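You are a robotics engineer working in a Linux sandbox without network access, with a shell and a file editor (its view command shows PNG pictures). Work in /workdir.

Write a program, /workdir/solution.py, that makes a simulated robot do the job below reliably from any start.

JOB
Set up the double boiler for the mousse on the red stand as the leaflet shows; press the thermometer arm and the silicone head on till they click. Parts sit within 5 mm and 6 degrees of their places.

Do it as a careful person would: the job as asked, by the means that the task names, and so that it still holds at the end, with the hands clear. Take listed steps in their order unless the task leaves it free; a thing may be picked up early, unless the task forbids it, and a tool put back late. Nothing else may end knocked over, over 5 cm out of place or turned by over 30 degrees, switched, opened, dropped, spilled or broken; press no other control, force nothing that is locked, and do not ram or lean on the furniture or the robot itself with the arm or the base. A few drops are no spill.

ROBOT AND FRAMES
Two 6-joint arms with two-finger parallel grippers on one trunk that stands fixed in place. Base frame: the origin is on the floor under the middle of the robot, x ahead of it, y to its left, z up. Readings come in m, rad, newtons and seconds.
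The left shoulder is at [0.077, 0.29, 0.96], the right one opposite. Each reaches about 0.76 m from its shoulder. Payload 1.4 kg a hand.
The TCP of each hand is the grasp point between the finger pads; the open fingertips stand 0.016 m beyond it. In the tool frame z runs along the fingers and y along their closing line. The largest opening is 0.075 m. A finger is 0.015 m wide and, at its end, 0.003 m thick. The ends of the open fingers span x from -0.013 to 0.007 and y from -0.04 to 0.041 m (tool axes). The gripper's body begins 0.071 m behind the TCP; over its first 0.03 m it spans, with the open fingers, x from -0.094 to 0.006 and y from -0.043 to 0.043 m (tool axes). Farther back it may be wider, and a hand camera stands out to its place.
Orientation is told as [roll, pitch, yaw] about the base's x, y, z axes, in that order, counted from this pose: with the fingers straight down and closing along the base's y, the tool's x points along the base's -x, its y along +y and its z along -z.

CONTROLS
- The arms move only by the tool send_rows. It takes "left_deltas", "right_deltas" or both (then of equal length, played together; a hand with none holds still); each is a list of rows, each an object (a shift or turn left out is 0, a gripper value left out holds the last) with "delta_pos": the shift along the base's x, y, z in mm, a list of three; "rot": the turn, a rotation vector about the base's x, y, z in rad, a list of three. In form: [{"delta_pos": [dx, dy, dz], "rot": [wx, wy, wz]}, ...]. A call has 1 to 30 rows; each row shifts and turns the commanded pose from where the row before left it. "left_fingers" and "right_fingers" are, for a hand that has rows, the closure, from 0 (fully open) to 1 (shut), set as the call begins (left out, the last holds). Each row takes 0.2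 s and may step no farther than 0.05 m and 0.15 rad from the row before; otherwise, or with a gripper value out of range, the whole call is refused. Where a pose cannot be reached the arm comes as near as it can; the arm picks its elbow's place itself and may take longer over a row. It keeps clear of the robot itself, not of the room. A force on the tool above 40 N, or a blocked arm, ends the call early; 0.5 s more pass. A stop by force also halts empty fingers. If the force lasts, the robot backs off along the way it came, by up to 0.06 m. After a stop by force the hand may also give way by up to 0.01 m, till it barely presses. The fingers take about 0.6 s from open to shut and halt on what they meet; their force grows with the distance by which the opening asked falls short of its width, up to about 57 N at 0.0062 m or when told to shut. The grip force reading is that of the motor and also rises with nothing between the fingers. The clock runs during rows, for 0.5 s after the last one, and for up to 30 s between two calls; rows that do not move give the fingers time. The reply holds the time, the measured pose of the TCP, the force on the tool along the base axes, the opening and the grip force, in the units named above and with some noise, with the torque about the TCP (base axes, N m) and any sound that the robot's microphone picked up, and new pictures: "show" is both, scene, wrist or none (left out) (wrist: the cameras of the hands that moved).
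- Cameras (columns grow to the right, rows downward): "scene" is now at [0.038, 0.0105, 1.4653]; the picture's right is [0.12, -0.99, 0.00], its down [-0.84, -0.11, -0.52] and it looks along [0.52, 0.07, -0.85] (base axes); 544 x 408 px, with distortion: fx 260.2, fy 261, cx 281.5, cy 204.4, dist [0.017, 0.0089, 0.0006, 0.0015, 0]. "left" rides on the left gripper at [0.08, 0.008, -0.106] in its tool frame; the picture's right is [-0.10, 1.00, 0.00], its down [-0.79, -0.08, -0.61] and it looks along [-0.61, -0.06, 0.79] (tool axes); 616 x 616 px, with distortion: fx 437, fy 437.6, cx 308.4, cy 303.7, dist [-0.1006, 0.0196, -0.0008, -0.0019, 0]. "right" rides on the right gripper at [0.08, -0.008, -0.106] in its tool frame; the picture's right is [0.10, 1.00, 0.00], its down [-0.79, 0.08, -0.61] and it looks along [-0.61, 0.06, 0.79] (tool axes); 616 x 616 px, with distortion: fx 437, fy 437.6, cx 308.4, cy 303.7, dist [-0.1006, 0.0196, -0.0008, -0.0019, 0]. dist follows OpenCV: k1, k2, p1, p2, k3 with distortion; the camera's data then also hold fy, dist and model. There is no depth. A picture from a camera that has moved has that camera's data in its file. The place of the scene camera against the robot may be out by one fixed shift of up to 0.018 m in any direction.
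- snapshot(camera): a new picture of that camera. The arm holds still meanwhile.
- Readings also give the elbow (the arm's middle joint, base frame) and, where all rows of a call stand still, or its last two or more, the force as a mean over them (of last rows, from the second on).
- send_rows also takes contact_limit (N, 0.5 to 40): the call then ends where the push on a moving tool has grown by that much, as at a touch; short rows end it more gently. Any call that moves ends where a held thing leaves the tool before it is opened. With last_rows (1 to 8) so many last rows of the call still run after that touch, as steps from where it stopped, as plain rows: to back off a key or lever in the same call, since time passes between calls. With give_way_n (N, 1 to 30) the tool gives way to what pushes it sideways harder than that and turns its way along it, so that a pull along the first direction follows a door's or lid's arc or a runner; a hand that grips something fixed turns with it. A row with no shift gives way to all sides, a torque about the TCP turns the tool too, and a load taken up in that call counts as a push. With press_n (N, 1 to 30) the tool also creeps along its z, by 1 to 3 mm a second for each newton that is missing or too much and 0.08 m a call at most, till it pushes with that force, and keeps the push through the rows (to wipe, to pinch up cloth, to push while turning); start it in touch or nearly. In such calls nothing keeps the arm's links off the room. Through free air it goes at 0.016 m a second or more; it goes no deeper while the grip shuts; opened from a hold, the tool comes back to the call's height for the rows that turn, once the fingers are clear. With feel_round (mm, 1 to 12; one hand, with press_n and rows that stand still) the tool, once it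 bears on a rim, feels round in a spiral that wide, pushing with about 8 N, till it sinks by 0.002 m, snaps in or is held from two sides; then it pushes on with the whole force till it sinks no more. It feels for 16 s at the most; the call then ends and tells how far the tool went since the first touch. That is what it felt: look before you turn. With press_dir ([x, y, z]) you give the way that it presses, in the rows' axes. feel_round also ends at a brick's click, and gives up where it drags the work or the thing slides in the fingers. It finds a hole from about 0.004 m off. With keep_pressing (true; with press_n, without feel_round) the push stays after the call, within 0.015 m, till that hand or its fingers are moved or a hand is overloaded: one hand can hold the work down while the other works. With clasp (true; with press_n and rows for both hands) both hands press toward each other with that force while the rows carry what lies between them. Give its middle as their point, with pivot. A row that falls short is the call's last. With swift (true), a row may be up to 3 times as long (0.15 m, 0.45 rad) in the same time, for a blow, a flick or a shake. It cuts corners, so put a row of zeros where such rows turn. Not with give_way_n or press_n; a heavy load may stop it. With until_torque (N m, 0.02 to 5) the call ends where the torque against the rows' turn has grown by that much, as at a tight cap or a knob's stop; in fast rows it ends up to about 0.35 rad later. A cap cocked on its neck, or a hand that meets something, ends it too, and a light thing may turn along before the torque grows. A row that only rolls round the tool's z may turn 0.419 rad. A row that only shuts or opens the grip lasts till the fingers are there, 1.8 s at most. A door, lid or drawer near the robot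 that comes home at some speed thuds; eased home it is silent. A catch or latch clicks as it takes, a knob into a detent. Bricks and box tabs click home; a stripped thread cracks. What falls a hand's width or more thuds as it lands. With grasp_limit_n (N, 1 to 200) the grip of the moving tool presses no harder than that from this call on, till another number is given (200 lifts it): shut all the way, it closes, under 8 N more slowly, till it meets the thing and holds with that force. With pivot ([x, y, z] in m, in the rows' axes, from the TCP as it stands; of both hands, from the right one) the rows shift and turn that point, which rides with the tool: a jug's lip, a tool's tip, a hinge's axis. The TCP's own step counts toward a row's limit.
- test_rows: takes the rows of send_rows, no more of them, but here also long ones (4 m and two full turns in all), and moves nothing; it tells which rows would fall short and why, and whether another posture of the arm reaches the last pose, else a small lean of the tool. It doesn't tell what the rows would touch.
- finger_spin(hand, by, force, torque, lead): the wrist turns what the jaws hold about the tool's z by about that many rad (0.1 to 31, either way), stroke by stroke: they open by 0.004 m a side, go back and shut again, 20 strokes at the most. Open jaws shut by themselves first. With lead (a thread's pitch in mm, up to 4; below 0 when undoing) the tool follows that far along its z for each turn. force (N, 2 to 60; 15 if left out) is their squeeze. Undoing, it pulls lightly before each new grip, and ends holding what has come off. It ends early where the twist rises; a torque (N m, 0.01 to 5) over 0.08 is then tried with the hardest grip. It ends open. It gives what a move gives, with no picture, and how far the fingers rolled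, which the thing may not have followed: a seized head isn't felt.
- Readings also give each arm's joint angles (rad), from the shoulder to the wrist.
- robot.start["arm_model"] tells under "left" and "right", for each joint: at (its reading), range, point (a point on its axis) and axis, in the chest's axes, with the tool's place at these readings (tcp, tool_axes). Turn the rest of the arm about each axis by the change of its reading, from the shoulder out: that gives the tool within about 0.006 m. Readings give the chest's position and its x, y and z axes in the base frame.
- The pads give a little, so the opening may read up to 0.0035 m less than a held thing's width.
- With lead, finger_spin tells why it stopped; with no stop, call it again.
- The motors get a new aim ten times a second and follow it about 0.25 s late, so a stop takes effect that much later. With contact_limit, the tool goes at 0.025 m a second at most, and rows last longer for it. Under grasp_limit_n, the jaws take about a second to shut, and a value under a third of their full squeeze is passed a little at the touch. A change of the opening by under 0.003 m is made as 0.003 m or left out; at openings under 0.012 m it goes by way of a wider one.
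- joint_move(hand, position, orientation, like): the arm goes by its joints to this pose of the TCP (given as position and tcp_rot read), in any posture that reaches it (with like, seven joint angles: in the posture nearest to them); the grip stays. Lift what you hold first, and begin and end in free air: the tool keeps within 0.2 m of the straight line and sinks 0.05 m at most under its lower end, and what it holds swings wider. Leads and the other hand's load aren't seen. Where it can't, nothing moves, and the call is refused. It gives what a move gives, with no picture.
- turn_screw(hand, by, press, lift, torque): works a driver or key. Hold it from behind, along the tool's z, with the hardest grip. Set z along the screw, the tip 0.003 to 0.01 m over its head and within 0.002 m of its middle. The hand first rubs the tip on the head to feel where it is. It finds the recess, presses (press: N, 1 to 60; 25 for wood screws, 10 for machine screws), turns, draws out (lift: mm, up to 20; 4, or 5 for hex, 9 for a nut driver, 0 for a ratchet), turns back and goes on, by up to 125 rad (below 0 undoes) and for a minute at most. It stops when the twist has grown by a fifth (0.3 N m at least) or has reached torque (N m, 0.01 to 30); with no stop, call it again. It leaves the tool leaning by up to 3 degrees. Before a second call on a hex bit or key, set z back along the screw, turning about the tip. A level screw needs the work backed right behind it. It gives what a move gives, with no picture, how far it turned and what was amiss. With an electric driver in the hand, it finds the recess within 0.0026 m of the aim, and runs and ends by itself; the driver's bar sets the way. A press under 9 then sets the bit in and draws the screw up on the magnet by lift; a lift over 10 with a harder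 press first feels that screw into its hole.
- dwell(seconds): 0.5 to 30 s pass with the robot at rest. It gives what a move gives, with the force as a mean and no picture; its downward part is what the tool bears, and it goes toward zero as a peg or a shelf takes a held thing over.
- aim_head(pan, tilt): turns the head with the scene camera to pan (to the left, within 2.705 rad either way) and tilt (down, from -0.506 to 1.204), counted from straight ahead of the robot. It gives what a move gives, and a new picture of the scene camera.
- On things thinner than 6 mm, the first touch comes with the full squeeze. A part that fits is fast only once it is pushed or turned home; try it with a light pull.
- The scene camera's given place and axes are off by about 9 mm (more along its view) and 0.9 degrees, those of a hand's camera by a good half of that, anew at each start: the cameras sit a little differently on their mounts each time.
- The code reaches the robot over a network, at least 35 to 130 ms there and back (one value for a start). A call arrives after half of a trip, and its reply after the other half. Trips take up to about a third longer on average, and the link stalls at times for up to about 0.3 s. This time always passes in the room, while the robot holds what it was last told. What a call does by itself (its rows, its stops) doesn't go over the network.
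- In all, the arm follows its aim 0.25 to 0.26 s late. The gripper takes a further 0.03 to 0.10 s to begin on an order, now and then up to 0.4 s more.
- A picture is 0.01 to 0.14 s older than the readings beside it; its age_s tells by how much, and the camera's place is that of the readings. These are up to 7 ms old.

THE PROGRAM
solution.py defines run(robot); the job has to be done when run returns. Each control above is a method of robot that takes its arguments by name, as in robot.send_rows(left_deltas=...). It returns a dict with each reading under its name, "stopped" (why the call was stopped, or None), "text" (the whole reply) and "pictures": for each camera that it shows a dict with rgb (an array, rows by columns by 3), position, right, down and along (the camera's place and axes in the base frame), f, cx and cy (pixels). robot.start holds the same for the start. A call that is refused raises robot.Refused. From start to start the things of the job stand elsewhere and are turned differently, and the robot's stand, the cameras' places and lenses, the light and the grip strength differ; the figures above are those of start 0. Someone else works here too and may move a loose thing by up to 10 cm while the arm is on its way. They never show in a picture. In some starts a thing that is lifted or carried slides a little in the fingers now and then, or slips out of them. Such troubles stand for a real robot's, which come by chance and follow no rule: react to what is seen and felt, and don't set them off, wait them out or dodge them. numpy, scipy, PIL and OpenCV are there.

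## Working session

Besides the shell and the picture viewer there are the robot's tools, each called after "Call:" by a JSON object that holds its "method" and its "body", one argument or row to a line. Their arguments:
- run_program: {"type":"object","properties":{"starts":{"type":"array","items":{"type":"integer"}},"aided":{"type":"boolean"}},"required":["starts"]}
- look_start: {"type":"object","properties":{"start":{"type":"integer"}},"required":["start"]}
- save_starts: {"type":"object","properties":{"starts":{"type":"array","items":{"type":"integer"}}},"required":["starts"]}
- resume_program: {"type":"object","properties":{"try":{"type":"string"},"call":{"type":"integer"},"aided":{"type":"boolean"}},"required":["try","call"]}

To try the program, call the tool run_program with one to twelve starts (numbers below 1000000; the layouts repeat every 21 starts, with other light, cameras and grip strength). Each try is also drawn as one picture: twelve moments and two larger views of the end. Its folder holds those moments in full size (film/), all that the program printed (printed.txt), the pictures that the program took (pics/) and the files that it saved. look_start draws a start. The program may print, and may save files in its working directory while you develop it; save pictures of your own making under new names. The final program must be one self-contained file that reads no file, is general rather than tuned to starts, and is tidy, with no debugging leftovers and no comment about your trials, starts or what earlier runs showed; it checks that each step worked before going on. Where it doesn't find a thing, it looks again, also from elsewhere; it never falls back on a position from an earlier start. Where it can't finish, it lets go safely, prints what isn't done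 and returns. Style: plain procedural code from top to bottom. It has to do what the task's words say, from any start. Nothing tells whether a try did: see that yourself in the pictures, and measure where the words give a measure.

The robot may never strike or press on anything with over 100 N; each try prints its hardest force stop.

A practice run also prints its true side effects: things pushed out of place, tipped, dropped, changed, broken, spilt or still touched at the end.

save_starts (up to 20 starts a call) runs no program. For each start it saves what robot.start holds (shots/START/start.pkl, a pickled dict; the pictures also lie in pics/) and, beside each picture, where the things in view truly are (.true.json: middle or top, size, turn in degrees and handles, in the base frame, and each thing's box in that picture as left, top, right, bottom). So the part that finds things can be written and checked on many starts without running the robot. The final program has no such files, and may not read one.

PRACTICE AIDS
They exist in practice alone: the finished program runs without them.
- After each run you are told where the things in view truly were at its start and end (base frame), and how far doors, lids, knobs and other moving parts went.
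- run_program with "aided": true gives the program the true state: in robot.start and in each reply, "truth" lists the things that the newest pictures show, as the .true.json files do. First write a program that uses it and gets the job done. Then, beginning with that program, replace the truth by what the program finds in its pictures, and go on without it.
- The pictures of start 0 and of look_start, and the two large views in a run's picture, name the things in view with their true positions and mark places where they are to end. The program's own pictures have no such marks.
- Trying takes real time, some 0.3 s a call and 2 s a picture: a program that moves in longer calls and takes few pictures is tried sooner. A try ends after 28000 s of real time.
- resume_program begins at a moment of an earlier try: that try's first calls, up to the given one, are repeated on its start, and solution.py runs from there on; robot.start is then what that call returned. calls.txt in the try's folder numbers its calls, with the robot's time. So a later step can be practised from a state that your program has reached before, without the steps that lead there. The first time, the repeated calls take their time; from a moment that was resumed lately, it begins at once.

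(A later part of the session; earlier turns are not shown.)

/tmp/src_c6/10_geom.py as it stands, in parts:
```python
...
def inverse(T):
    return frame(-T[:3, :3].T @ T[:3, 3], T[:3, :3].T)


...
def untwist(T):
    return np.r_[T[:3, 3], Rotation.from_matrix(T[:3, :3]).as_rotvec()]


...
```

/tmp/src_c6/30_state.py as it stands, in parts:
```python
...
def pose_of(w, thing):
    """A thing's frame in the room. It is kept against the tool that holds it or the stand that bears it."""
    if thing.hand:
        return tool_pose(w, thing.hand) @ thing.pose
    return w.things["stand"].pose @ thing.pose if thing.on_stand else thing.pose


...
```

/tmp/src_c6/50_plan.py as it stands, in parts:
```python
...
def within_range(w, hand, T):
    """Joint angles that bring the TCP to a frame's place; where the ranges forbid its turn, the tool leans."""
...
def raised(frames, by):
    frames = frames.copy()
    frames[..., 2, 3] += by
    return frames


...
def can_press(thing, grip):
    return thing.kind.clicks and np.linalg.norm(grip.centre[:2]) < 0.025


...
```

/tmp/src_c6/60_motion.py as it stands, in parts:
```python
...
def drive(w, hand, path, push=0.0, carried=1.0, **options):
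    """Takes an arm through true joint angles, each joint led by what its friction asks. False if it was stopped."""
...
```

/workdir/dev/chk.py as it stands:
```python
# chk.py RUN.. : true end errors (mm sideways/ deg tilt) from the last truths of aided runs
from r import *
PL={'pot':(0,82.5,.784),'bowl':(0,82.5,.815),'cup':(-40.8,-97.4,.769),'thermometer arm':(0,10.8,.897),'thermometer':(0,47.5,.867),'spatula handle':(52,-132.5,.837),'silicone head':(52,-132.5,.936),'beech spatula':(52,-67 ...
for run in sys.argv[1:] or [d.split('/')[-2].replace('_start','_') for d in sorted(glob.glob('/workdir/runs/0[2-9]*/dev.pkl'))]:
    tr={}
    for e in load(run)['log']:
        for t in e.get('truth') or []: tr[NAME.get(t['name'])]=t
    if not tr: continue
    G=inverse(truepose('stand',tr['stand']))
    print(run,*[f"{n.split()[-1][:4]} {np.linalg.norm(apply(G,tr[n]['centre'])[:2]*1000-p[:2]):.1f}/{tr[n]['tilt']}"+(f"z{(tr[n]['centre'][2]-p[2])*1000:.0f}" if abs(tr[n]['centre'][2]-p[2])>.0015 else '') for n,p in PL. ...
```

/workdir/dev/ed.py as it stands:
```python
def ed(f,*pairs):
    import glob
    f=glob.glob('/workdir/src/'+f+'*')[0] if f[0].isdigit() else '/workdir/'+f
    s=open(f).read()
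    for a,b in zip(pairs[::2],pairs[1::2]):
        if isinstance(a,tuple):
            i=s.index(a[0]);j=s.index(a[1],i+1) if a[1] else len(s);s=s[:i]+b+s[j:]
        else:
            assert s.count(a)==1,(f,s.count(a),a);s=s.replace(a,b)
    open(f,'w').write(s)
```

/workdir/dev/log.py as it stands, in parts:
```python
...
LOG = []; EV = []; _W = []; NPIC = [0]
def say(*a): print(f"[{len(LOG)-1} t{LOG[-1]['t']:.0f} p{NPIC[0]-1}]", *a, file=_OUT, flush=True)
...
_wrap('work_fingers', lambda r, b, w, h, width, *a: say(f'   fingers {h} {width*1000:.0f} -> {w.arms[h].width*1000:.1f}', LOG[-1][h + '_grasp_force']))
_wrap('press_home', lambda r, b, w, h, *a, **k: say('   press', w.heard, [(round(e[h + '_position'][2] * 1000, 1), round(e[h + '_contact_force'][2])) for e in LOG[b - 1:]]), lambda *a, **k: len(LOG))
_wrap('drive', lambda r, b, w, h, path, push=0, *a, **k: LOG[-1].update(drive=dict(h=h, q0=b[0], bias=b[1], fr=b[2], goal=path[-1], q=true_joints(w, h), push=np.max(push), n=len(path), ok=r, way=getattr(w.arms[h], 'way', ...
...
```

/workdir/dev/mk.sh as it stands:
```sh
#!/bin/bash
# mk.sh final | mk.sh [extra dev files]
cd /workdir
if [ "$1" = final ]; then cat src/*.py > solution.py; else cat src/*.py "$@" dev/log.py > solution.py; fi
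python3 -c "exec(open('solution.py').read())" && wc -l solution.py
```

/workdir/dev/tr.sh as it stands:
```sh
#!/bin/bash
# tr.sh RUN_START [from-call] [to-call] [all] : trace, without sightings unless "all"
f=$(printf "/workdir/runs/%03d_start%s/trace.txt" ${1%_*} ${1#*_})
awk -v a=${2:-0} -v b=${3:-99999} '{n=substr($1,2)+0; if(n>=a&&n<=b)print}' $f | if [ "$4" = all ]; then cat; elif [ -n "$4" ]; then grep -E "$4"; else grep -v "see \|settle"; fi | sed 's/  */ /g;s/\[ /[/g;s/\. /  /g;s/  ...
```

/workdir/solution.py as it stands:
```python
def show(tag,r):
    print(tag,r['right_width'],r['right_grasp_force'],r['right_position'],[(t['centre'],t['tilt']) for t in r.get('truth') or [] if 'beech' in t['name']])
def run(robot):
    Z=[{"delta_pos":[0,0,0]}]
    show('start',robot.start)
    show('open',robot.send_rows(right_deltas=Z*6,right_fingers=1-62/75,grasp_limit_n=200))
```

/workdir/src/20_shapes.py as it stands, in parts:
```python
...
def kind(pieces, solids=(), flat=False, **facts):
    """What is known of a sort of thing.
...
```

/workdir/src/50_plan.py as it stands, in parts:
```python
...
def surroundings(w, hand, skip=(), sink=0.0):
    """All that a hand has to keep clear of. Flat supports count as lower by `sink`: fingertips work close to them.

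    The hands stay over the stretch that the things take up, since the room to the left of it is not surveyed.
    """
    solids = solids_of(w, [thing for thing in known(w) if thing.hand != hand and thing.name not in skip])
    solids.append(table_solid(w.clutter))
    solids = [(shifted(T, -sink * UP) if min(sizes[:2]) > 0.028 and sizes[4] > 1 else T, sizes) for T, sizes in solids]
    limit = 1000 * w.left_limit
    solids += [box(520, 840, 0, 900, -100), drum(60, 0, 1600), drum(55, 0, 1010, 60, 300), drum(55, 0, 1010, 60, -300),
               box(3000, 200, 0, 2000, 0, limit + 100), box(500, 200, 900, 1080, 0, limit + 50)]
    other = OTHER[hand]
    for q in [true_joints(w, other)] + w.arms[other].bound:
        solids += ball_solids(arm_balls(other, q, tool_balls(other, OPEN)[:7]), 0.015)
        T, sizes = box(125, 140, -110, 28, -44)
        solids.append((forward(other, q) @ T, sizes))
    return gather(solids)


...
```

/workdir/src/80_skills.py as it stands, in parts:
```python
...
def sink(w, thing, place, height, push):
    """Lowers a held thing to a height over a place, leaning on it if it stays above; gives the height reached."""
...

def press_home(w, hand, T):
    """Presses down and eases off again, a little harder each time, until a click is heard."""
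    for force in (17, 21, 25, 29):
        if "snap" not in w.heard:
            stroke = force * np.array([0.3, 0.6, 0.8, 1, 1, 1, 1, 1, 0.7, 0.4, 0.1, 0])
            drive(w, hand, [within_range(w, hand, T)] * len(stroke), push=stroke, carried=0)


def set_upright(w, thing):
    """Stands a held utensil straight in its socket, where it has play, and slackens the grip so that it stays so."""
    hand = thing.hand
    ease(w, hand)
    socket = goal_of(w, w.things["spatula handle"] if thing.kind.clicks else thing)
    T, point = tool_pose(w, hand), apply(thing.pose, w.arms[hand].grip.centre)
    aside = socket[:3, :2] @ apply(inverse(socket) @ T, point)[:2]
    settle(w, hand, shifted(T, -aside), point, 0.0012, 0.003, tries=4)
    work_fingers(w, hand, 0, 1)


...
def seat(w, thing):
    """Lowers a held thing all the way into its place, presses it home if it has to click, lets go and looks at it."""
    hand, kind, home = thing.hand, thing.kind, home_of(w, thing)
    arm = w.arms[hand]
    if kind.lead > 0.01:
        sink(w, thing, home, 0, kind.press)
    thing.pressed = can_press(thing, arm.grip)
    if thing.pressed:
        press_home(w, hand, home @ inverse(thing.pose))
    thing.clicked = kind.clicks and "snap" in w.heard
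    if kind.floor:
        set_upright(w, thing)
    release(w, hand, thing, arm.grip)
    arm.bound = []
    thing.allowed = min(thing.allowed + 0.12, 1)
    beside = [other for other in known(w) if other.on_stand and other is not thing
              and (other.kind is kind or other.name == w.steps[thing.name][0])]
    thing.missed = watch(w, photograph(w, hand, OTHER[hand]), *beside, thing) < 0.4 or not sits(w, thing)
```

View /workdir/runs/023_start39/film.png

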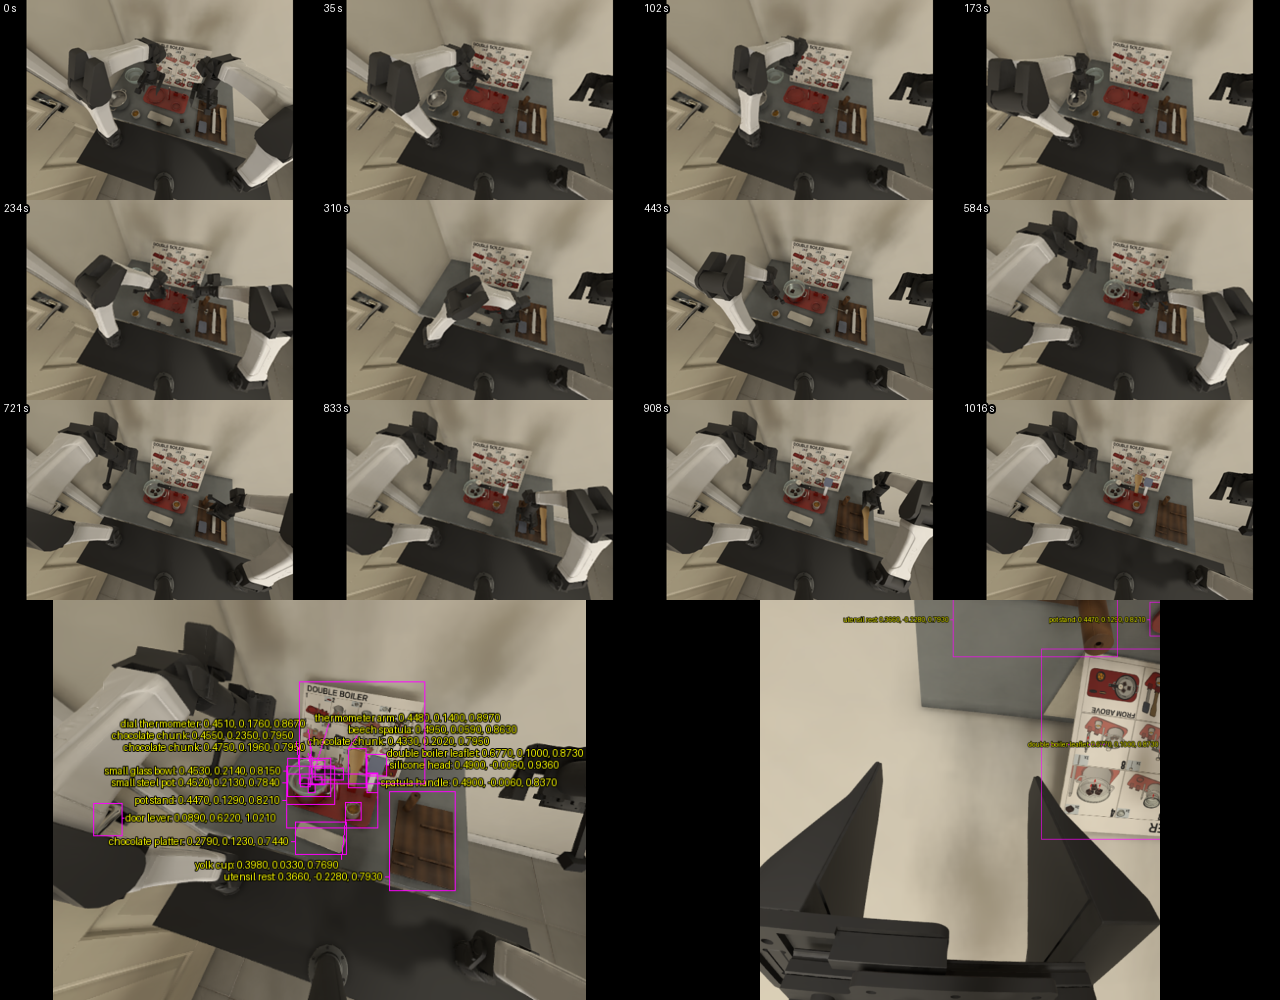

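```bash
cd /workdir/dev; python3 - <<'E'
from ed import ed
ed('50','box(520, 840, 0, 900, -100)','box(550, 850, 0, 905, -100)')
ed('80',('def press_home','def set_upright'),'''def press_home(w, thing, home):
    """Presses a held thing down and eases off again, a little harder each time, until a click is heard."""
    for force in (17, 21, 25, 29):
        if "snap" not in w.heard:
            halfway = raised(home, max((pose_of(w, thing) - home)[2, 3], 0) / 2) @ inverse(thing.pose)
            stroke = force * np.array([0.15, 0.3, 0.6, 0.8, 1, 1, 1, 1, 1, 0.7, 0.4, 0.1, 0])
            drive(w, thing.hand, [within_range(w, thing.hand, halfway)] * len(stroke), push=stroke, carried=0)


''','''    if kind.lead > 0.01:
        sink(w, thing, home, 0, kind.press)
    thing.pressed = can_press(thing, arm.grip)
    if thing.pressed:
        press_home(w, hand, home @ inverse(thing.pose))
''','''    thing.pressed = can_press(thing, arm.grip)
    if thing.pressed:
        press_home(w, thing, home)
    elif kind.lead > 0.01:
        sink(w, thing, home, 0, kind.press)
''')
ed('dev/log.py',"lambda r, b, w, h, *a, **k: say('   press', w.heard, [(round(e[h + '_position'][2] * 1000, 1), round(e[h + '_contact_force'][2])) for e in LOG[b - 1:]])","lambda r, b, w, t, home: say('   press', w.heard, [round(e[t.hand + '_position'][2] * 1000, 1) for e in LOG[b - 1:]], untwist(inverse(home) @ pose_of(w, t)) * [1000, 1000, 1000, 57.3, 57.3, 57.3])")
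E
cat p1.py | head -40; time python3 p1.py "range(21)" 2>&1 | cut -c1-200 | tail -30
```

```text
from s import *
for s in eval(sys.argv[1]):
    w=true_world(s);out=[];t0=time.time()
    for name in w.steps:
        t=w.things[name]
        if t.pose is not None:
          try:
            for k in range(3):
                m=choose_move(w,t);ch=m.hand,[g is m.grip for g in t.kind.grips].index(True);p=ways_to_pick(w,t)[ch];u=m.stop is None and ways_to_put(w,t)[ch]
                out.append(f"{name.split()[-1][:4]}:{m.hand[0]}{p.cost:.0f}"+(f"/{u.cost:.0f}" if u else '>'))
                if u: break
                t.pose=m.stop
            if t.kind.clicks and not can_press(t,m.grip):
                t.pose=raised(goal_of(w,t),.003);m=choose_press(w,t);out.append(f'REGRIP {m.hand[0]} gap{m.gap*1000:.0f}' if m else '!!NOPRESS')
          except Setback as e: out.append('!!'+str(e).upper())
        t.pose=goal_of(w,t)
    print(s,f'{time.time()-t0:.0f}s',' '.join(out))
0 7s pot:l1/0 bowl:l0/1 1:l1/1 2:l2/4 3:l4/16 cup:r0/1 arm:r1> arm:l3/3 REGRIP r gap8 ther:l5/1 hand:r0> hand:r2/0 head:r2/0 spat:r1> spat:l1/1
1 5s pot:l0/0 bowl:l0/1 1:l1/1 2:l2/2 3:l2/4 cup:r0/1 arm:r1/3 ther:r4/2 hand:r2/3 head:r2/1 spat:r1/3
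2 4s pot:l1/0 bowl:l0/1 1:l1/1 2:l1/2 3:l2/2 cup:r0/1 arm:r1/3 ther:l1/3 hand:r2/2 head:r2/1 spat:r1/2
3 5s pot:l1/0 bowl:l0/1 1:l1/1 !!NO GRIP REACHES THE CHUNK 2 3:l2/2 cup:r0/1 arm:l2/3 ther:r1/1 hand:r3/3 head:r2/1 spat:r1> spat:l1/1
4 6s pot:l1/0 bowl:l0/1 1:l1/1 2:l2/2 3:l2/2 cup:r1/1 arm:r2/3 ther:r3/1 hand:r3/5 head:r2/1 spat:r1> spat:l1/1
5 3s pot:l0/0 bowl:l0/1 1:l2/1 2:l1/2 3:l1/4 cup:l1/1 arm:r4/5 hand:r3/1 head:r2/0 spat:r1/2
6 9s pot:l0/0 bowl:l0/1 1:l1/1 2:l1/3 3:l1/8 cup:l1/1 arm:r3> arm:l4/4 REGRIP r gap8 ther:l3> ther:l1/1 hand:r1> hand:r3/0 head:r2/0 spat:r1/4
7 6s pot:l0/1 bowl:l0/1 !!NO GRIP REACHES THE CHUNK 1 2:l1/2 3:l2/2 cup:l0/1 arm:r4> arm:r1/3 ther:r4/0 hand:r2/2 head:r2/1 spat:r1/2
8 4s pot:l1/0 bowl:l0/1 1:l6/1 2:r2/2 3:l1/2 cup:r0/1 arm:r1/3 ther:r1/1 hand:r2/2 head:r1/1 spat:r1/2
9 9s pot:l1/1 bowl:l0/1 1:l1/1 2:l1/2 3:l2/4 cup:r0/1 arm:l1/4 ther:r6> ther:r0/0 hand:r0> hand:r1/1 head:r2/1 spat:r1> spat:l1/1
10 7s pot:l0/0 bowl:l0/1 1:l1/1 2:l1/3 3:l1/7 cup:r0/1 arm:r1> arm:l4/3 REGRIP r gap8 ther:r2> ther:r0/1 hand:r3/1 head:r2/0 spat:r1/2
11 5s pot:l1/0 bowl:l0/1 1:l1/1 2:l1/2 3:l2/2 cup:r0/1 arm:r5> arm:r1/3 ther:l2/2 hand:r3/3 head:r2/1 spat:r2/3
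12 10s pot:l1/1 bowl:l0/1 1:l2/1 2:l1/8 3:l1/9 cup:r0/1 arm:l2> arm:l4/4 REGRIP l gap8 ther:r6> ther:r1/1 hand:r0> hand:l1/5 head:r1/0 spat:r0> spat:l2/1
13 8s pot:l1/1 bowl:l0/1 1:l2> 1:l1/1 2:l1/2 3:l2/2 cup:r0/1 arm:l1/3 ther:r2/1 hand:r3/1 head:r1/1 spat:r1/2
14 4s pot:l1/0 bowl:l0/1 1:l1/1 2:l2/2 3:l1/2 cup:l1/1 arm:l2/3 ther:r4/2 hand:r2/1 head:r2/0 spat:r1/1
15 8s pot:l0/0 bowl:l0/1 1:l1/1 2:l2/2 3:l1/2 cup:r0/1 arm:r1> arm:l1/3 ther:r2> ther:r0/1 hand:r2/1 head:r1/0 spat:r1/1
16 8s pot:l0/1 bowl:l0/1 1:l8/2 2:l3/2 3:r2> 3:l1/2 cup:r1/1 arm:l8/3 REGRIP l gap9 ther:r0/0 hand:r2/1 head:r1/1 spat:r1/2
17 8s pot:l0/0 bowl:l0/1 1:l1/1 2:l1/3 3:l2/3 cup:r0/1 arm:r7/5 ther:r6> ther:r0/1 hand:r0> hand:r1/0 head:r2/1 spat:r0> spat:l1/1
18 9s pot:l1/1 bowl:l0/1 1:l1/1 2:l4/3 3:l1/2 cup:r1/1 arm:r6> arm:r1/3 ther:l3> ther:r1/0 hand:r2/1 head:r2/1 spat:r0/2
19 4s pot:l0/0 bowl:l0/1 1:l1/1 2:l1/2 3:l2/2 cup:r0/1 arm:r2/5 ther:r1/0 hand:r4/1 head:r2/1 spat:r1/3
20 8s pot:l0/1 bowl:l0/1 1:l1/1 2:l1/2 3:l1/2 cup:r0/1 arm:r1> arm:l1/3 ther:r2> ther:r0/0 hand:r6/2 head:r2/0 spat:r1> spat:l1/1
real	2m19.919s
user	2m22.014s
sys	0m0.117s
```

```bash
cd /workdir; cat dev/fb.py; cat dev/m1.py; cp -r src /tmp/src_c7; dev/mk.sh
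```

```text
# ==== development: compare the survey with the truth, and mend it so that the try can go on
_NAME={'pot stand':'stand','small steel pot':'pot','small glass bowl':'bowl','yolk cup':'cup','chocolate chunk':'chunk','thermometer arm':'thermometer arm','dial thermometer':'thermometer','spatula handle':'spatula handle','silicone head':'silicone head','beech spatula':'beech spatula','utensil rest':'rest','chocolate platter':'platter','double boiler leaflet':'leaflet'}
def _truepose(k,t):
    y=np.radians(t['yaw']);R=rz(y+np.pi/2);mid=np.array([0,0,t['size'][2]/2])
    if k in('spatula handle','silicone head','beech spatula'): R=R@ry(np.radians(t['tilt']))
    if k=='thermometer arm': mid[1]=.0385
    if k=='thermometer': R=rz(y)@ry(np.radians(t['tilt']))
    return frame(t['centre']-R@mid,R)
_find=find
def find(w,wanted):
    _find(w,wanted)
    if len(wanted)==1: return
    out={}
    for e in LOG:
        cur={}
        for t in e.get('truth') or []:
            if t['name'] in _NAME: cur.setdefault(_NAME[t['name']],[]).append(t)
        for k,v in cur.items():
            if len(v)>=len(out.get(k,[])): out[k]=v
    if not out: return
    G=w.things['stand'].pose@inverse(_truepose('stand',out['stand'][0]))
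    for t in w.things.values():
        k=t.name.rstrip(' 123')
        if k not in out: continue
        P=[G@_truepose(k,u) for u in out[k]];d=lambda u,T:np.linalg.norm(middle_of(w,u)-apply(T,t.kind.middle)) if u.pose is not None else 9
        if min(d(t,T) for T in P)>(.03 if k=='leaflet' else .012):
            say('WRONG',t.name,round(1000*min(d(t,T) for T in P)),t.merits);print('WRONG',t.name)
            T=max(P,key=lambda T:min(d(u,T) for u in w.things.values() if u.kind is t.kind));t.pose=None;t.merits=[]
            for _ in range(3):
                if t.pose is None:
                    pic=look_down(w,apply(T,t.kind.middle),np.array([0.27,0.33])+t.kind.radius)
                    if pic: take_stock(w,pic,[t]);confirm(w,[t])
            if t.pose is None: set_pose(w,t,T,np.eye(6)*1e-5);t.merits=[.9,.9];say('SEEDED',t.name)
# when did things truly move (aided runs)
from r import *
for run in sys.argv[1:]:
    D=load(run);last={};print('==',run)
    for i,e in enumerate(D['log']):
        seen={}
        for t in e.get('truth') or []:
            n=NAME.get(t['name'])
            if not n or n=='chunk': continue
            v=np.r_[np.array(t['centre'])*1000,t['yaw'],t['tilt']]
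            if n in last and (np.linalg.norm((v-last[n][0])[:3])>4 or abs(v[3]-last[n][0][3])>3) and (n in('stand','rest','platter','leaflet') or 'all' in run or not last[n][2]):
                print(n,'calls',last[n][1],'-',i,'t',round(e['t']),last[n][0].round(),'->',v.round());last[n]=(v,i,True)
            last[n]=(v,i,last.get(n,[0,0,False])[2])
2172 solution.py
```

Call:
{"method": "run_program", "body": {
  "starts": [40,42,43,47,48,52,54,62],
  "aided": true
}}

```text
start 40: the program ran to its end; ended at 581 s after 141 calls; force stops 0; side effects: none; picture: runs/026_start40/film.png
truly, at the start (base frame, m): pot stand middle [0.525, 0.042, 0.821], turned -89.0 degrees; small steel pot middle [0.401, 0.389, 0.776], turned -135.0 degrees; small glass bowl middle [0.666, 0.364, 0.773], turned -87.0 degrees; chocolate chunk middle [0.389, -0.113, 0.748], turned -178.0 degrees; chocolate chunk middle [0.336, -0.13, 0.748], turned -166.0 degrees; chocolate chunk middle [0.319, 0.147, 0.748], turned -149.0 degrees; yolk cup middle [0.377, 0.223, 0.761], turned 122.0 degrees; beech spatula middle [0.473, -0.338, 0.763], turned -90.0 degrees; spatula handle middle [0.477, -0.278, 0.764], turned -90.0 degrees; dial thermometer middle [0.591, -0.202, 0.808], turned -90.0 degrees; silicone head middle [0.411, -0.207, 0.765], turned -90.0 degrees; thermometer arm middle [0.503, -0.407, 0.747], turned -166.0 degrees; chocolate platter middle [0.38, 0.07, 0.744], turned -90.0 degrees; utensil rest middle [0.483, -0.27, 0.793], turned -90.0 degrees
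truly, at the end (base frame, m): pot stand middle [0.525, 0.042, 0.821], turned -89.0 degrees; small steel pot middle [0.401, 0.389, 0.776], turned -135.0 degrees; small glass bowl middle [0.666, 0.364, 0.773], turned -87.0 degrees; chocolate chunk middle [0.389, -0.113, 0.748], turned -178.0 degrees; chocolate chunk middle [0.336, -0.13, 0.748], turned -166.0 degrees; chocolate chunk middle [0.319, 0.147, 0.748], turned -149.0 degrees; yolk cup middle [0.377, 0.223, 0.761], turned 122.0 degrees; beech spatula middle [0.473, -0.338, 0.763], turned -90.0 degrees; spatula handle middle [0.477, -0.278, 0.764], turned -90.0 degrees; dial thermometer middle [0.591, -0.202, 0.808], turned -90.0 degrees; silicone head middle [0.411, -0.207, 0.765], turned -90.0 degrees; thermometer arm middle [0.503, -0.407, 0.747], turned -166.0 degrees; door lever middle [0.189, 0.572, 1.021], turned to -0.0 degrees (shut 0.0, open 40.0); utensil rest middle [0.483, -0.27, 0.793], turned -90.0 degrees; chocolate platter middle [0.38, 0.07, 0.744], turned -90.0 degrees
truly, parts that move: door lever turns from 0 (shut) to 40 (open) degrees: -0 at the start, -0 to -0 on the way, -0 at the end
not to be seen: thermometer
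Not done: pot, bowl, chunk 1, chunk 2, chunk 3, cup, thermometer arm, thermometer, spatula handle, silicone head, beech spatula

start 42: the program ran to its end; ended at 1166 s after 569 calls; force stops 0; side effects: none; picture: runs/026_start42/film.png
truly, at the start (base frame, m): pot stand middle [0.584, 0.036, 0.821], turned -89.0 degrees; small steel pot middle [0.444, 0.349, 0.776], turned 135.0 degrees; small glass bowl middle [0.71, 0.372, 0.773], turned -86.0 degrees; chocolate chunk middle [0.367, -0.037, 0.748], turned -179.0 degrees; chocolate chunk middle [0.378, 0.022, 0.752], turned 34.0 degrees; chocolate chunk middle [0.422, -0.107, 0.752], turned -161.0 degrees; yolk cup middle [0.424, 0.135, 0.761], turned -91.0 degrees; beech spatula middle [0.545, -0.397, 0.763], turned -94.0 degrees; spatula handle middle [0.553, -0.337, 0.764], turned -94.0 degrees; dial thermometer middle [0.603, -0.191, 0.758], turned -176.0 degrees; silicone head middle [0.492, -0.262, 0.765], turned -94.0 degrees; thermometer arm middle [0.413, -0.154, 0.747], turned -180.0 degrees; chocolate platter middle [0.423, 0.0, 0.744], turned -90.0 degrees; utensil rest middle [0.56, -0.329, 0.793], turned -94.0 degrees
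truly, at the end (base frame, m): pot stand middle [0.584, 0.036, 0.821], turned -89.0 degrees; small steel pot middle [0.581, 0.118, 0.784], turned 88.0 degrees; small glass bowl middle [0.581, 0.118, 0.815], turned -92.0 degrees; chocolate chunk middle [0.563, 0.109, 0.795], turned -149.0 degrees; chocolate chunk middle [0.603, 0.109, 0.795], turned -31.0 degrees; chocolate chunk middle [0.582, 0.142, 0.795], turned -90.0 degrees; yolk cup middle [0.544, -0.062, 0.769], turned -114.0 degrees; beech spatula middle [0.637, -0.031, 0.863], turned -89.0 degrees; spatula handle middle [0.637, -0.095, 0.837], turned -90.0 degrees; dial thermometer middle [0.582, 0.084, 0.867], turned -180.0 degrees; silicone head middle [0.637, -0.095, 0.936], turned -90.0 degrees; thermometer arm middle [0.583, 0.047, 0.897], turned -88.0 degrees; door lever middle [0.239, 0.522, 1.021], turned to -0.0 degrees (shut 0.0, open 40.0); utensil rest middle [0.56, -0.329, 0.793], turned -94.0 degrees; chocolate platter middle [0.422, -0.001, 0.744], turned -91.0 degrees
truly, parts that move: door lever turns from 0 (shut) to 40 (open) degrees: -0 at the start, -0 to -0 on the way, -0 at the end
the fingers did not get hold of the thermometer arm
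The double boiler is set up.

start 43: the program ran to its end; ended at 1069 s after 467 calls; force stops 0; side effects: none; picture: runs/026_start43/film.png
truly, at the start (base frame, m): pot stand middle [0.466, -0.052, 0.821], turned -91.0 degrees; small steel pot middle [0.364, 0.303, 0.776], turned 79.0 degrees; small glass bowl middle [0.582, 0.264, 0.773], turned -170.0 degrees; chocolate chunk middle [0.32, -0.027, 0.756], turned -162.0 degrees; chocolate chunk middle [0.311, 0.055, 0.752], turned -115.0 degrees; chocolate chunk middle [0.33, -0.189, 0.748], turned 83.0 degrees; yolk cup middle [0.316, 0.132, 0.761], turned 33.0 degrees; beech spatula middle [0.413, -0.462, 0.763], turned -84.0 degrees; spatula handle middle [0.41, -0.402, 0.764], turned -84.0 degrees; dial thermometer middle [0.543, -0.322, 0.755], turned -178.0 degrees; silicone head middle [0.337, -0.339, 0.765], turned -84.0 degrees; thermometer arm middle [0.434, -0.328, 0.755], turned -174.0 degrees; chocolate platter middle [0.323, -0.05, 0.744], turned -90.0 degrees; utensil rest middle [0.415, -0.393, 0.793], turned -84.0 degrees; door lever middle [0.139, 0.472, 1.021], turned to -0.0 degrees (shut 0.0, open 40.0)
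truly, at the end (base frame, m): pot stand middle [0.466, -0.052, 0.821], turned -91.0 degrees; small steel pot middle [0.468, 0.031, 0.784], turned -89.0 degrees; small glass bowl middle [0.469, 0.03, 0.815], turned 148.0 degrees; chocolate chunk middle [0.491, 0.017, 0.795], turned -122.0 degrees; chocolate chunk middle [0.447, 0.02, 0.795], turned -150.0 degrees; chocolate chunk middle [0.467, 0.055, 0.795], turned -1.0 degrees; yolk cup middle [0.424, -0.148, 0.769], turned -41.0 degrees; beech spatula middle [0.514, -0.119, 0.863], turned -91.0 degrees; spatula handle middle [0.517, -0.184, 0.837], turned -91.0 degrees; dial thermometer middle [0.467, -0.005, 0.867], turned 178.0 degrees; silicone head middle [0.517, -0.184, 0.936], turned -91.0 degrees; thermometer arm middle [0.467, -0.041, 0.897], turned -91.0 degrees; door lever middle [0.139, 0.472, 1.021], turned to -0.0 degrees (shut 0.0, open 40.0); utensil rest middle [0.415, -0.394, 0.793], turned -83.0 degrees; chocolate platter middle [0.323, -0.05, 0.744], turned -90.0 degrees
truly, parts that move: door lever turns from 0 (shut) to 40 (open) degrees: -0 at the start, -0 to -0 on the way, -0 at the end
the chunk 1 is not where it was
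the fingers did not get hold of the chunk 1
The double boiler is set up.

start 47: the program ran to its end; ended at 1142 s after 545 calls; force stops 0; side effects: none; picture: runs/026_start47/film.png
truly, at the start (base frame, m): pot stand middle [0.549, 0.037, 0.821], turned -93.0 degrees; small steel pot middle [0.41, 0.443, 0.776], turned -177.0 degrees; small glass bowl middle [0.654, 0.392, 0.773], turned -56.0 degrees; chocolate chunk middle [0.405, 0.133, 0.753], turned -11.0 degrees; chocolate chunk middle [0.385, 0.027, 0.756], turned -11.0 degrees; chocolate chunk middle [0.384, -0.12, 0.748], turned -27.0 degrees; yolk cup middle [0.435, 0.276, 0.761], turned -68.0 degrees; beech spatula middle [0.46, -0.347, 0.763], turned -91.0 degrees; spatula handle middle [0.465, -0.287, 0.764], turned -91.0 degrees; dial thermometer middle [0.602, -0.288, 0.755], turned 123.0 degrees; silicone head middle [0.4, -0.215, 0.765], turned -91.0 degrees; thermometer arm middle [0.498, -0.217, 0.755], turned 179.0 degrees; chocolate platter middle [0.366, 0.076, 0.744], turned -90.0 degrees; utensil rest middle [0.471, -0.279, 0.793], turned -91.0 degrees; door lever middle [0.189, 0.572, 1.021], turned to -0.0 degrees (shut 0.0, open 40.0)
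truly, at the end (base frame, m): pot stand middle [0.549, 0.037, 0.821], turned -93.0 degrees; small steel pot middle [0.553, 0.12, 0.784], turned 89.0 degrees; small glass bowl middle [0.554, 0.12, 0.815], turned -70.0 degrees; chocolate chunk middle [0.572, 0.107, 0.795], turned -34.0 degrees; chocolate chunk middle [0.531, 0.111, 0.795], turned 27.0 degrees; chocolate chunk middle [0.553, 0.143, 0.795], turned -4.0 degrees; yolk cup middle [0.503, -0.056, 0.769], turned -15.0 degrees; beech spatula middle [0.597, -0.032, 0.863], turned -93.0 degrees; spatula handle middle [0.594, -0.097, 0.837], turned -94.0 degrees; dial thermometer middle [0.551, 0.086, 0.867], turned 151.0 degrees; silicone head middle [0.594, -0.097, 0.936], turned -93.0 degrees; thermometer arm middle [0.549, 0.049, 0.897], turned -93.0 degrees; door lever middle [0.189, 0.572, 1.021], turned to -0.0 degrees (shut 0.0, open 40.0); utensil rest middle [0.471, -0.279, 0.793], turned -91.0 degrees; chocolate platter middle [0.366, 0.076, 0.744], turned -90.0 degrees
truly, parts that move: door lever turns from 0 (shut) to 40 (open) degrees: -0 at the start, -0 to -0 on the way, -0 at the end
the fingers did not get hold of the chunk 1
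the thermometer is not where it was
the fingers did not get hold of the beech spatula
The double boiler is set up.

start 48: the program ran to its end; ended at 1423 s after 709 calls; force stops 0; side effects: none; picture: runs/026_start48/film.png
truly, at the start (base frame, m): pot stand middle [0.603, 0.102, 0.821], turned -92.0 degrees; small steel pot middle [0.44, 0.44, 0.776], turned 33.0 degrees; small glass bowl middle [0.694, 0.436, 0.773], turned -5.0 degrees; chocolate chunk middle [0.471, 0.248, 0.748], turned 3.0 degrees; chocolate chunk middle [0.388, -0.028, 0.748], turned -142.0 degrees; chocolate chunk middle [0.407, 0.142, 0.756], turned 172.0 degrees; yolk cup middle [0.405, 0.28, 0.761], turned -171.0 degrees; beech spatula middle [0.508, -0.284, 0.763], turned -90.0 degrees; spatula handle middle [0.512, -0.227, 0.764], turned -92.0 degrees; dial thermometer middle [0.531, -0.198, 0.808], turned 10.0 degrees; silicone head middle [0.446, -0.153, 0.765], turned -90.0 degrees; thermometer arm middle [0.741, -0.298, 0.747], turned -150.0 degrees; chocolate platter middle [0.431, 0.108, 0.744], turned -80.0 degrees; utensil rest middle [0.518, -0.216, 0.793], turned -90.0 degrees
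truly, at the end (base frame, m): pot stand middle [0.603, 0.102, 0.821], turned -92.0 degrees; small steel pot middle [0.606, 0.183, 0.784], turned -94.0 degrees; small glass bowl middle [0.604, 0.183, 0.815], turned -19.0 degrees; chocolate chunk middle [0.625, 0.175, 0.795], turned -31.0 degrees; chocolate chunk middle [0.583, 0.173, 0.795], turned -61.0 degrees; chocolate chunk middle [0.607, 0.209, 0.795], turned 178.0 degrees; yolk cup middle [0.56, 0.007, 0.769], turned -148.0 degrees; beech spatula middle [0.653, 0.033, 0.863], turned -91.0 degrees; spatula handle middle [0.652, -0.032, 0.837], turned -92.0 degrees; dial thermometer middle [0.604, 0.15, 0.867], turned 34.0 degrees; silicone head middle [0.652, -0.031, 0.936], turned -91.0 degrees; thermometer arm middle [0.604, 0.113, 0.897], turned -91.0 degrees; door lever middle [0.239, 0.622, 1.021], turned to -0.0 degrees (shut 0.0, open 40.0); utensil rest middle [0.518, -0.216, 0.793], turned -90.0 degrees; chocolate platter middle [0.431, 0.108, 0.744], turned -80.0 degrees
truly, parts that move: door lever turns from 0 (shut) to 40 (open) degrees: -0 at the start, -0 to -0 on the way, -0 at the end
the cup is not where it was
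the fingers did not get hold of the thermometer
the fingers did not get hold of the thermometer
the fingers did not get hold of the thermometer
the fingers did not get hold of the thermometer
the thermometer lies differently
the fingers did not get hold of the spatula handle
the fingers did not get hold of the beech spatula
The double boiler is set up.

start 52: the program ran to its end; ended at 1073 s after 486 calls; force stops 0; side effects: none; picture: runs/026_start52/film.png
truly, at the start (base frame, m): pot stand middle [0.565, 0.039, 0.821], turned -93.0 degrees; small steel pot middle [0.418, 0.425, 0.776], turned 176.0 degrees; small glass bowl middle [0.636, 0.412, 0.773], turned -1.0 degrees; chocolate chunk middle [0.363, -0.001, 0.753], turned -92.0 degrees; chocolate chunk middle [0.368, 0.152, 0.756], turned -16.0 degrees; chocolate chunk middle [0.343, -0.063, 0.748], turned -60.0 degrees; yolk cup middle [0.379, 0.231, 0.761], turned -67.0 degrees; beech spatula middle [0.466, -0.358, 0.763], turned -87.0 degrees; spatula handle middle [0.466, -0.298, 0.764], turned -87.0 degrees; dial thermometer middle [0.708, -0.229, 0.751], turned -131.0 degrees; silicone head middle [0.396, -0.231, 0.765], turned -87.0 degrees; thermometer arm middle [0.494, -0.225, 0.755], turned -177.0 degrees; door lever middle [0.189, 0.572, 1.021], turned to -0.0 degrees (shut 0.0, open 40.0); utensil rest middle [0.472, -0.29, 0.793], turned -87.0 degrees; door middle [-0.1, 0.572, 0.999], turned to 0.0 degrees (shut 0.0, open 100.0)
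truly, at the end (base frame, m): pot stand middle [0.565, 0.039, 0.821], turned -93.0 degrees; small steel pot middle [0.57, 0.123, 0.784], turned 87.0 degrees; small glass bowl middle [0.569, 0.123, 0.815], turned -24.0 degrees; chocolate chunk middle [0.547, 0.111, 0.795], turned -63.0 degrees; chocolate chunk middle [0.566, 0.146, 0.795], turned 87.0 degrees; chocolate chunk middle [0.587, 0.11, 0.795], turned -32.0 degrees; yolk cup middle [0.519, -0.055, 0.769], turned -101.0 degrees; beech spatula middle [0.618, -0.03, 0.863], turned -93.0 degrees; spatula handle middle [0.61, -0.095, 0.837], turned -91.0 degrees; dial thermometer middle [0.566, 0.087, 0.867], turned -164.0 degrees; silicone head middle [0.61, -0.095, 0.936], turned -90.0 degrees; thermometer arm middle [0.565, 0.05, 0.897], turned -93.0 degrees; door lever middle [0.189, 0.572, 1.021], turned to -0.0 degrees (shut 0.0, open 40.0); utensil rest middle [0.472, -0.29, 0.793], turned -86.0 degrees; chocolate platter middle [0.39, 0.07, 0.744], turned -80.0 degrees
truly, parts that move: door lever turns from 0 (shut) to 40 (open) degrees: -0 at the start, -0 to -0 on the way, -0 at the end; door turns from 0 (shut) to 100 (open) degrees: 0 at the start, 0 to 0 on the way, 0 at the end
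The double boiler is set up.

start 54: the program ran to its end; ended at 878 s after 369 calls; force stops 3, the hardest at 40 N; side effects: none; picture: runs/026_start54/film.png
truly, at the start (base frame, m): pot stand middle [0.587, -0.017, 0.821], turned -93.0 degrees; small steel pot middle [0.455, 0.322, 0.776], turned -88.0 degrees; small glass bowl middle [0.634, 0.326, 0.773], turned -94.0 degrees; chocolate chunk middle [0.368, 0.1, 0.748], turned -164.0 degrees; chocolate chunk middle [0.464, 0.188, 0.748], turned 5.0 degrees; chocolate chunk middle [0.37, -0.003, 0.748], turned -6.0 degrees; yolk cup middle [0.445, 0.121, 0.761], turned -103.0 degrees; beech spatula middle [0.55, -0.433, 0.763], turned -93.0 degrees; spatula handle middle [0.558, -0.373, 0.764], turned -93.0 degrees; dial thermometer middle [0.69, -0.344, 0.755], turned 132.0 degrees; silicone head middle [0.496, -0.298, 0.765], turned -93.0 degrees; thermometer arm middle [0.422, -0.163, 0.752], turned 105.0 degrees; chocolate platter middle [0.423, -0.05, 0.744], turned -90.0 degrees; door lever middle [0.239, 0.472, 1.021], turned to -0.0 degrees (shut 0.0, open 40.0); utensil rest middle [0.564, -0.365, 0.793], turned -93.0 degrees
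truly, at the end (base frame, m): pot stand middle [0.587, -0.017, 0.821], turned -93.0 degrees; small steel pot middle [0.593, 0.066, 0.784], turned 87.0 degrees; small glass bowl middle [0.592, 0.064, 0.815], turned -129.0 degrees; chocolate chunk middle [0.594, 0.089, 0.795], turned 176.0 degrees; chocolate chunk middle [0.611, 0.055, 0.795], turned 57.0 degrees; chocolate chunk middle [0.572, 0.055, 0.795], turned 27.0 degrees; yolk cup middle [0.542, -0.112, 0.769], turned -128.0 degrees; beech spatula middle [0.55, -0.433, 0.763], turned -93.0 degrees; spatula handle middle [0.558, -0.373, 0.764], turned -93.0 degrees; dial thermometer middle [0.693, -0.353, 0.755], turned 141.0 degrees; silicone head middle [0.496, -0.298, 0.765], turned -93.0 degrees; thermometer arm middle [0.588, -0.006, 0.897], turned -93.0 degrees; door lever middle [0.239, 0.472, 1.021], turned to -0.0 degrees (shut 0.0, open 40.0); utensil rest middle [0.564, -0.366, 0.793], turned -93.0 degrees; door middle [-0.05, 0.472, 0.999], turned to 0.0 degrees (shut 0.0, open 100.0)
truly, parts that move: door lever turns from 0 (shut) to 40 (open) degrees: -0 at the start, -0 to -0 on the way, -0 at the end; door turns from 0 (shut) to 100 (open) degrees: 0 at the start, 0 to 0 on the way, 0 at the end
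the fingers did not get hold of the thermometer
the fingers did not get hold of the thermometer
the thermometer is not where it was
the thermometer is not where it was
the thermometer is not where it was
the thermometer is not where it was
the thermometer is not where it was
the thermometer is not where it was
the thermometer is not where it was
the thermometer lies differently
the thermometer could not be put in its place
Not done: thermometer, spatula handle, silicone head, beech spatula

start 62: the program ran to its end; ended at 1034 s after 486 calls; force stops 0; side effects: none; picture: runs/026_start62/film.png
truly, at the start (base frame, m): pot stand middle [0.521, 0.091, 0.821], turned -89.0 degrees; small steel pot middle [0.401, 0.394, 0.776], turned -99.0 degrees; small glass bowl middle [0.669, 0.401, 0.773], turned -12.0 degrees; chocolate chunk middle [0.383, -0.041, 0.754], turned -112.0 degrees; chocolate chunk middle [0.373, -0.095, 0.748], turned 168.0 degrees; chocolate chunk middle [0.314, -0.001, 0.748], turned 63.0 degrees; yolk cup middle [0.355, 0.199, 0.761], turned -154.0 degrees; beech spatula middle [0.506, -0.307, 0.763], turned -88.0 degrees; spatula handle middle [0.507, -0.247, 0.764], turned -88.0 degrees; dial thermometer middle [0.703, -0.338, 0.797], turned 153.0 degrees; silicone head middle [0.438, -0.179, 0.765], turned -88.0 degrees; thermometer arm middle [0.536, -0.175, 0.755], turned -178.0 degrees; chocolate platter middle [0.379, 0.057, 0.744], turned -92.0 degrees; utensil rest middle [0.513, -0.239, 0.793], turned -88.0 degrees; door lever middle [0.189, 0.572, 1.021], turned to -0.0 degrees (shut 0.0, open 40.0)
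truly, at the end (base frame, m): pot stand middle [0.521, 0.091, 0.821], turned -89.0 degrees; small steel pot middle [0.52, 0.175, 0.784], turned 92.0 degrees; small glass bowl middle [0.52, 0.174, 0.815], turned -11.0 degrees; chocolate chunk middle [0.54, 0.163, 0.795], turned -29.0 degrees; chocolate chunk middle [0.502, 0.162, 0.795], turned -150.0 degrees; chocolate chunk middle [0.519, 0.199, 0.795], turned 0.0 degrees; yolk cup middle [0.482, -0.006, 0.769], turned 177.0 degrees; beech spatula middle [0.573, 0.025, 0.863], turned -89.0 degrees; spatula handle middle [0.576, -0.04, 0.837], turned -89.0 degrees; dial thermometer middle [0.52, 0.139, 0.867], turned -23.0 degrees; silicone head middle [0.576, -0.04, 0.936], turned -88.0 degrees; thermometer arm middle [0.521, 0.102, 0.897], turned -88.0 degrees; door lever middle [0.189, 0.572, 1.021], turned to -0.0 degrees (shut 0.0, open 40.0); utensil rest middle [0.513, -0.239, 0.793], turned -88.0 degrees; chocolate platter middle [0.379, 0.057, 0.744], turned -92.0 degrees
truly, parts that move: door lever turns from 0 (shut) to 40 (open) degrees: -0 at the start, -0 to -0 on the way, -0 at the end
the thermometer lies differently
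the beech spatula is not where it was
the beech spatula is not where it was
the beech spatula is not where it was
The double boiler is set up.
```

```bash
cd /workdir/dev; python3 chk.py 26_42 26_43 26_47 26_48 26_52 26_62; python3 m1.py 26_42 26_43 26_47 26_48 26_52 26_54 26_62 | grep "==\|^stand\|^leaflet\|^rest\|^platter" | cut -c1-150; ./tr.sh 26_40 0 999 'FOUND (therm.*ter [slr]|rest)' | head -30; ./tr.sh 26_40 0 999 'see [lr][0-9]* thermometer m0.[6-9]' | head -30
```

```text
26_42 pot 1.6/0 bowl 1.6/0 cup 0.9/0 arm 0.8/0 ther 1.3/0 hand 1.4/0 head 1.4/1 spat 0.5/0
26_43 pot 0.8/0 bowl 1.6/0 cup 0.8/0 arm 0.8/0 ther 0.5/0 hand 1.9/0 head 1.9/0 spat 3.1/2
26_47 pot 0.7/0 bowl 0.9/0 cup 2.1/0 arm 1.3/0 ther 1.6/0 hand 1.0/0 head 1.0/0 spat 1.2/0
26_48 pot 1.5/0 bowl 2.4/0 cup 1.5/0 arm 0.7/0 ther 0.8/0 hand 1.7/0 head 2.1/1 spat 0.5/0
26_52 pot 1.8/0 bowl 1.6/0 cup 1.1/0 arm 0.6/0 ther 1.6/0 hand 1.0/0 head 1.0/0 spat 4.7/3
26_62 pot 1.6/0 bowl 0.7/0 cup 1.1/0 arm 0.3/0 ther 0.5/0 hand 0.9/0 head 0.9/0 spat 1.3/0
== 26_42
== 26_43
== 26_47
== 26_48
== 26_52
== 26_54
platter calls 222 - 223 t 557 [423. -50. 744. -90.   0.] -> [428. -49. 744. -85.   0.]
== 26_62
[3 p0] FOUND rest scene 0 [490.9 -256.2 793.5] [0.93] tilt 0
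[31 p13] FOUND th right 13 [239 25.3 751.1] [0.69] tilt 84
[48 p21] FOUND th scene 21 [260.2 194.8 751 ] [] tilt 80
[50 p22] FOUND th left 22 [236.7 257.3 751.4] [0.6] tilt 80
[66 p30] FOUND th right 30 [586 -211.6 809.7] [0.62] tilt 1
[80 p37] FOUND th right 37 [239.2 24.3 750.6] [0.6] tilt 83
[82 p38] FOUND th right 38 [204 68 751.] [0.59] tilt 80
[84 p39] FOUND th left 39 [230.8 -227.6 750.9] [0.62] tilt 82
[86 p40] FOUND th right 40 [184 -47.4 751.2] [0.6] tilt 80
[89 p41] FOUND th scene 41 [235.4 -219.7 751 ] [] tilt 80
[101 p47] FOUND th right 47 [240.6 77.4 751 ] [0.61] tilt 84
[107 p50] FOUND th left 50 [256.8 308.2 751.4] [0.59] tilt 80
[113 p52] FOUND th scene 52 [289.8 195.5 751 ] [] tilt 80
[115 p53] FOUND th left 53 [242 266 750.8] [0.79] tilt 77
[119 p55] FOUND th left 55 [241.2 -47.6 750.7] [0.62] tilt 83
[121 p56] FOUND th left 56 [233.2 -300.9 751 ] [0.62] tilt 83
[23 p9] see l9 th m0.77 w0.19 s0 sh0.44 [1.5 0.6 0.1] [-1.8 0.3 0.2]
[23 p9] see l9 th m0.80 w0.35 s1 sh0.44 [4.5 1.2 0.5] [4.3 0.2 -0.1]
[25 p10] see l10 th m0.60 w0.48 s1 sh1.00 [-1 2.4 -1 ] [2.3 -1.1 -0.1]
[25 p10] see l10 th m0.60 w0.40 s0 sh1.00 [-1.1 -0.5 0.8] [-1 0.9 0.1]
[27 p11] see l11 th m0.84 w0.20 s0 sh0.49 [-0.6 0.4 -0.3] [-1.4 -0.4 0.1]
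[29 p12] see l12 th m0.64 w0.22 s0 sh0.44 [1.9 -0.6 -0.1] [1 -0.1 -0.2]
[29 p12] see l12 th m0.62 w0.03 s0 sh0.44 [0.6 0.2 0 ] [0.8 -0 -0.1]
[29 p12] see l12 th m0.61 w0.20 s2 sh1.00 [-0.4 2.3 -1.2] [-3.9 -1.3 0.4]
[29 p12] see l12 th m0.61 w0.05 s1 sh0.42 [5.3 0.2 -0.5] [4.7 1.4 -0.4]
[29 p12] see l12 th m0.64 w0.31 s0 sh0.44 [-3.5 1 0.4] [-2.6 1.4 0.2]
[31 p13] see r13 th m0.74 w0.63 s2 sh1.00 [-1.4 2.1 4.2] [2.8 4.2 -0.3]
[33 p14] see r14 th m0.60 w0.34 s0 sh0.65 [2.7 -0.9 -0 ] [-1.3 0.1 0.3]
[33 p14] see r14 th m0.95 w0.00 s0 sh0.35 [-0 1.1 0.3] [0.5 0.3 -0 ]
[35 p15] see r15 th m0.67 w0.18 s2 sh0.63 [5 0.1 0.9] [-1.5 0.1 0.1]
[35 p15] see r15 th m0.62 w0.23 s1 sh0.48 [-2.6 -0.6 0.6] [-1.2 0.7 0.1]
[35 p15] see r15 th m0.74 w0.56 s0 sh0.66 [1.5 -0.8 1.5] [0.4 1.4 -0 ]
[35 p15] see r15 th m0.63 w0.31 s2 sh0.44 [2.6 -0.8 2.1] [-3.2 3.7 0.4]
[37 p16] see r16 th m0.83 w0.71 s1 sh0.48 [0.8 -0.6 1.4] [-0.5 0.1 0 ]
[39 p17] see l17 th m0.79 w0.28 s1 sh0.45 [0.5 -5 0.2] [-0.8 0 -0 ]
[39 p17] see l17 th m0.60 w0.40 s1 sh0.42 [1 -2.1 -0.3] [2 -0.5 -0.2]
[41 p18] see r18 th m0.90 w0.82 s0 sh0.47 [0.4 0.1 1 ] [-0.3 0.3 -0 ]
[41 p18] see r18 th m0.69 w0.46 s0 sh0.92 [-0 -1.3 0.6] [-0.4 0.9 0.2]
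[41 p18] see r18 th m0.60 w0.28 s2 sh0.87 [4.9 -1.6 2.3] [2.8 1.9 -0.2]
[41 p18] see r18 th m0.62 w0.27 s2 sh1.00 [5.8 -0.9 0.6] [-1.3 0 0.1]
[41 p18] see r18 th m0.87 w0.21 s1 sh0.50 [4.9 0.8 1 ] [2.5 0.8 -0.3]
[41 p18] see r18 th m0.73 w0.10 s1 sh0.59 [4.3 0.8 -0.3] [2.7 0.1 -0.2]
[43 p19] see r19 th m0.61 w0.51 s1 sh1.00 wide [-0 5 -2.2] [-0.9 -2.7 0 ]
[43 p19] see r19 th m0.68 w0.49 s1 sh0.62 [0.3 -2 -3.6] [-2 -3.5 0.1]
[43 p19] see r19 th m0.62 w0.12 s0 sh1.00 [-0.8 0.1 -0.5] [1 -0.8 -0 ]
[45 p20] see r20 th m0.98 w0.57 s0 sh0.44 [2.9 0.2 0.7] [2.1 0.7 -0.2]
```

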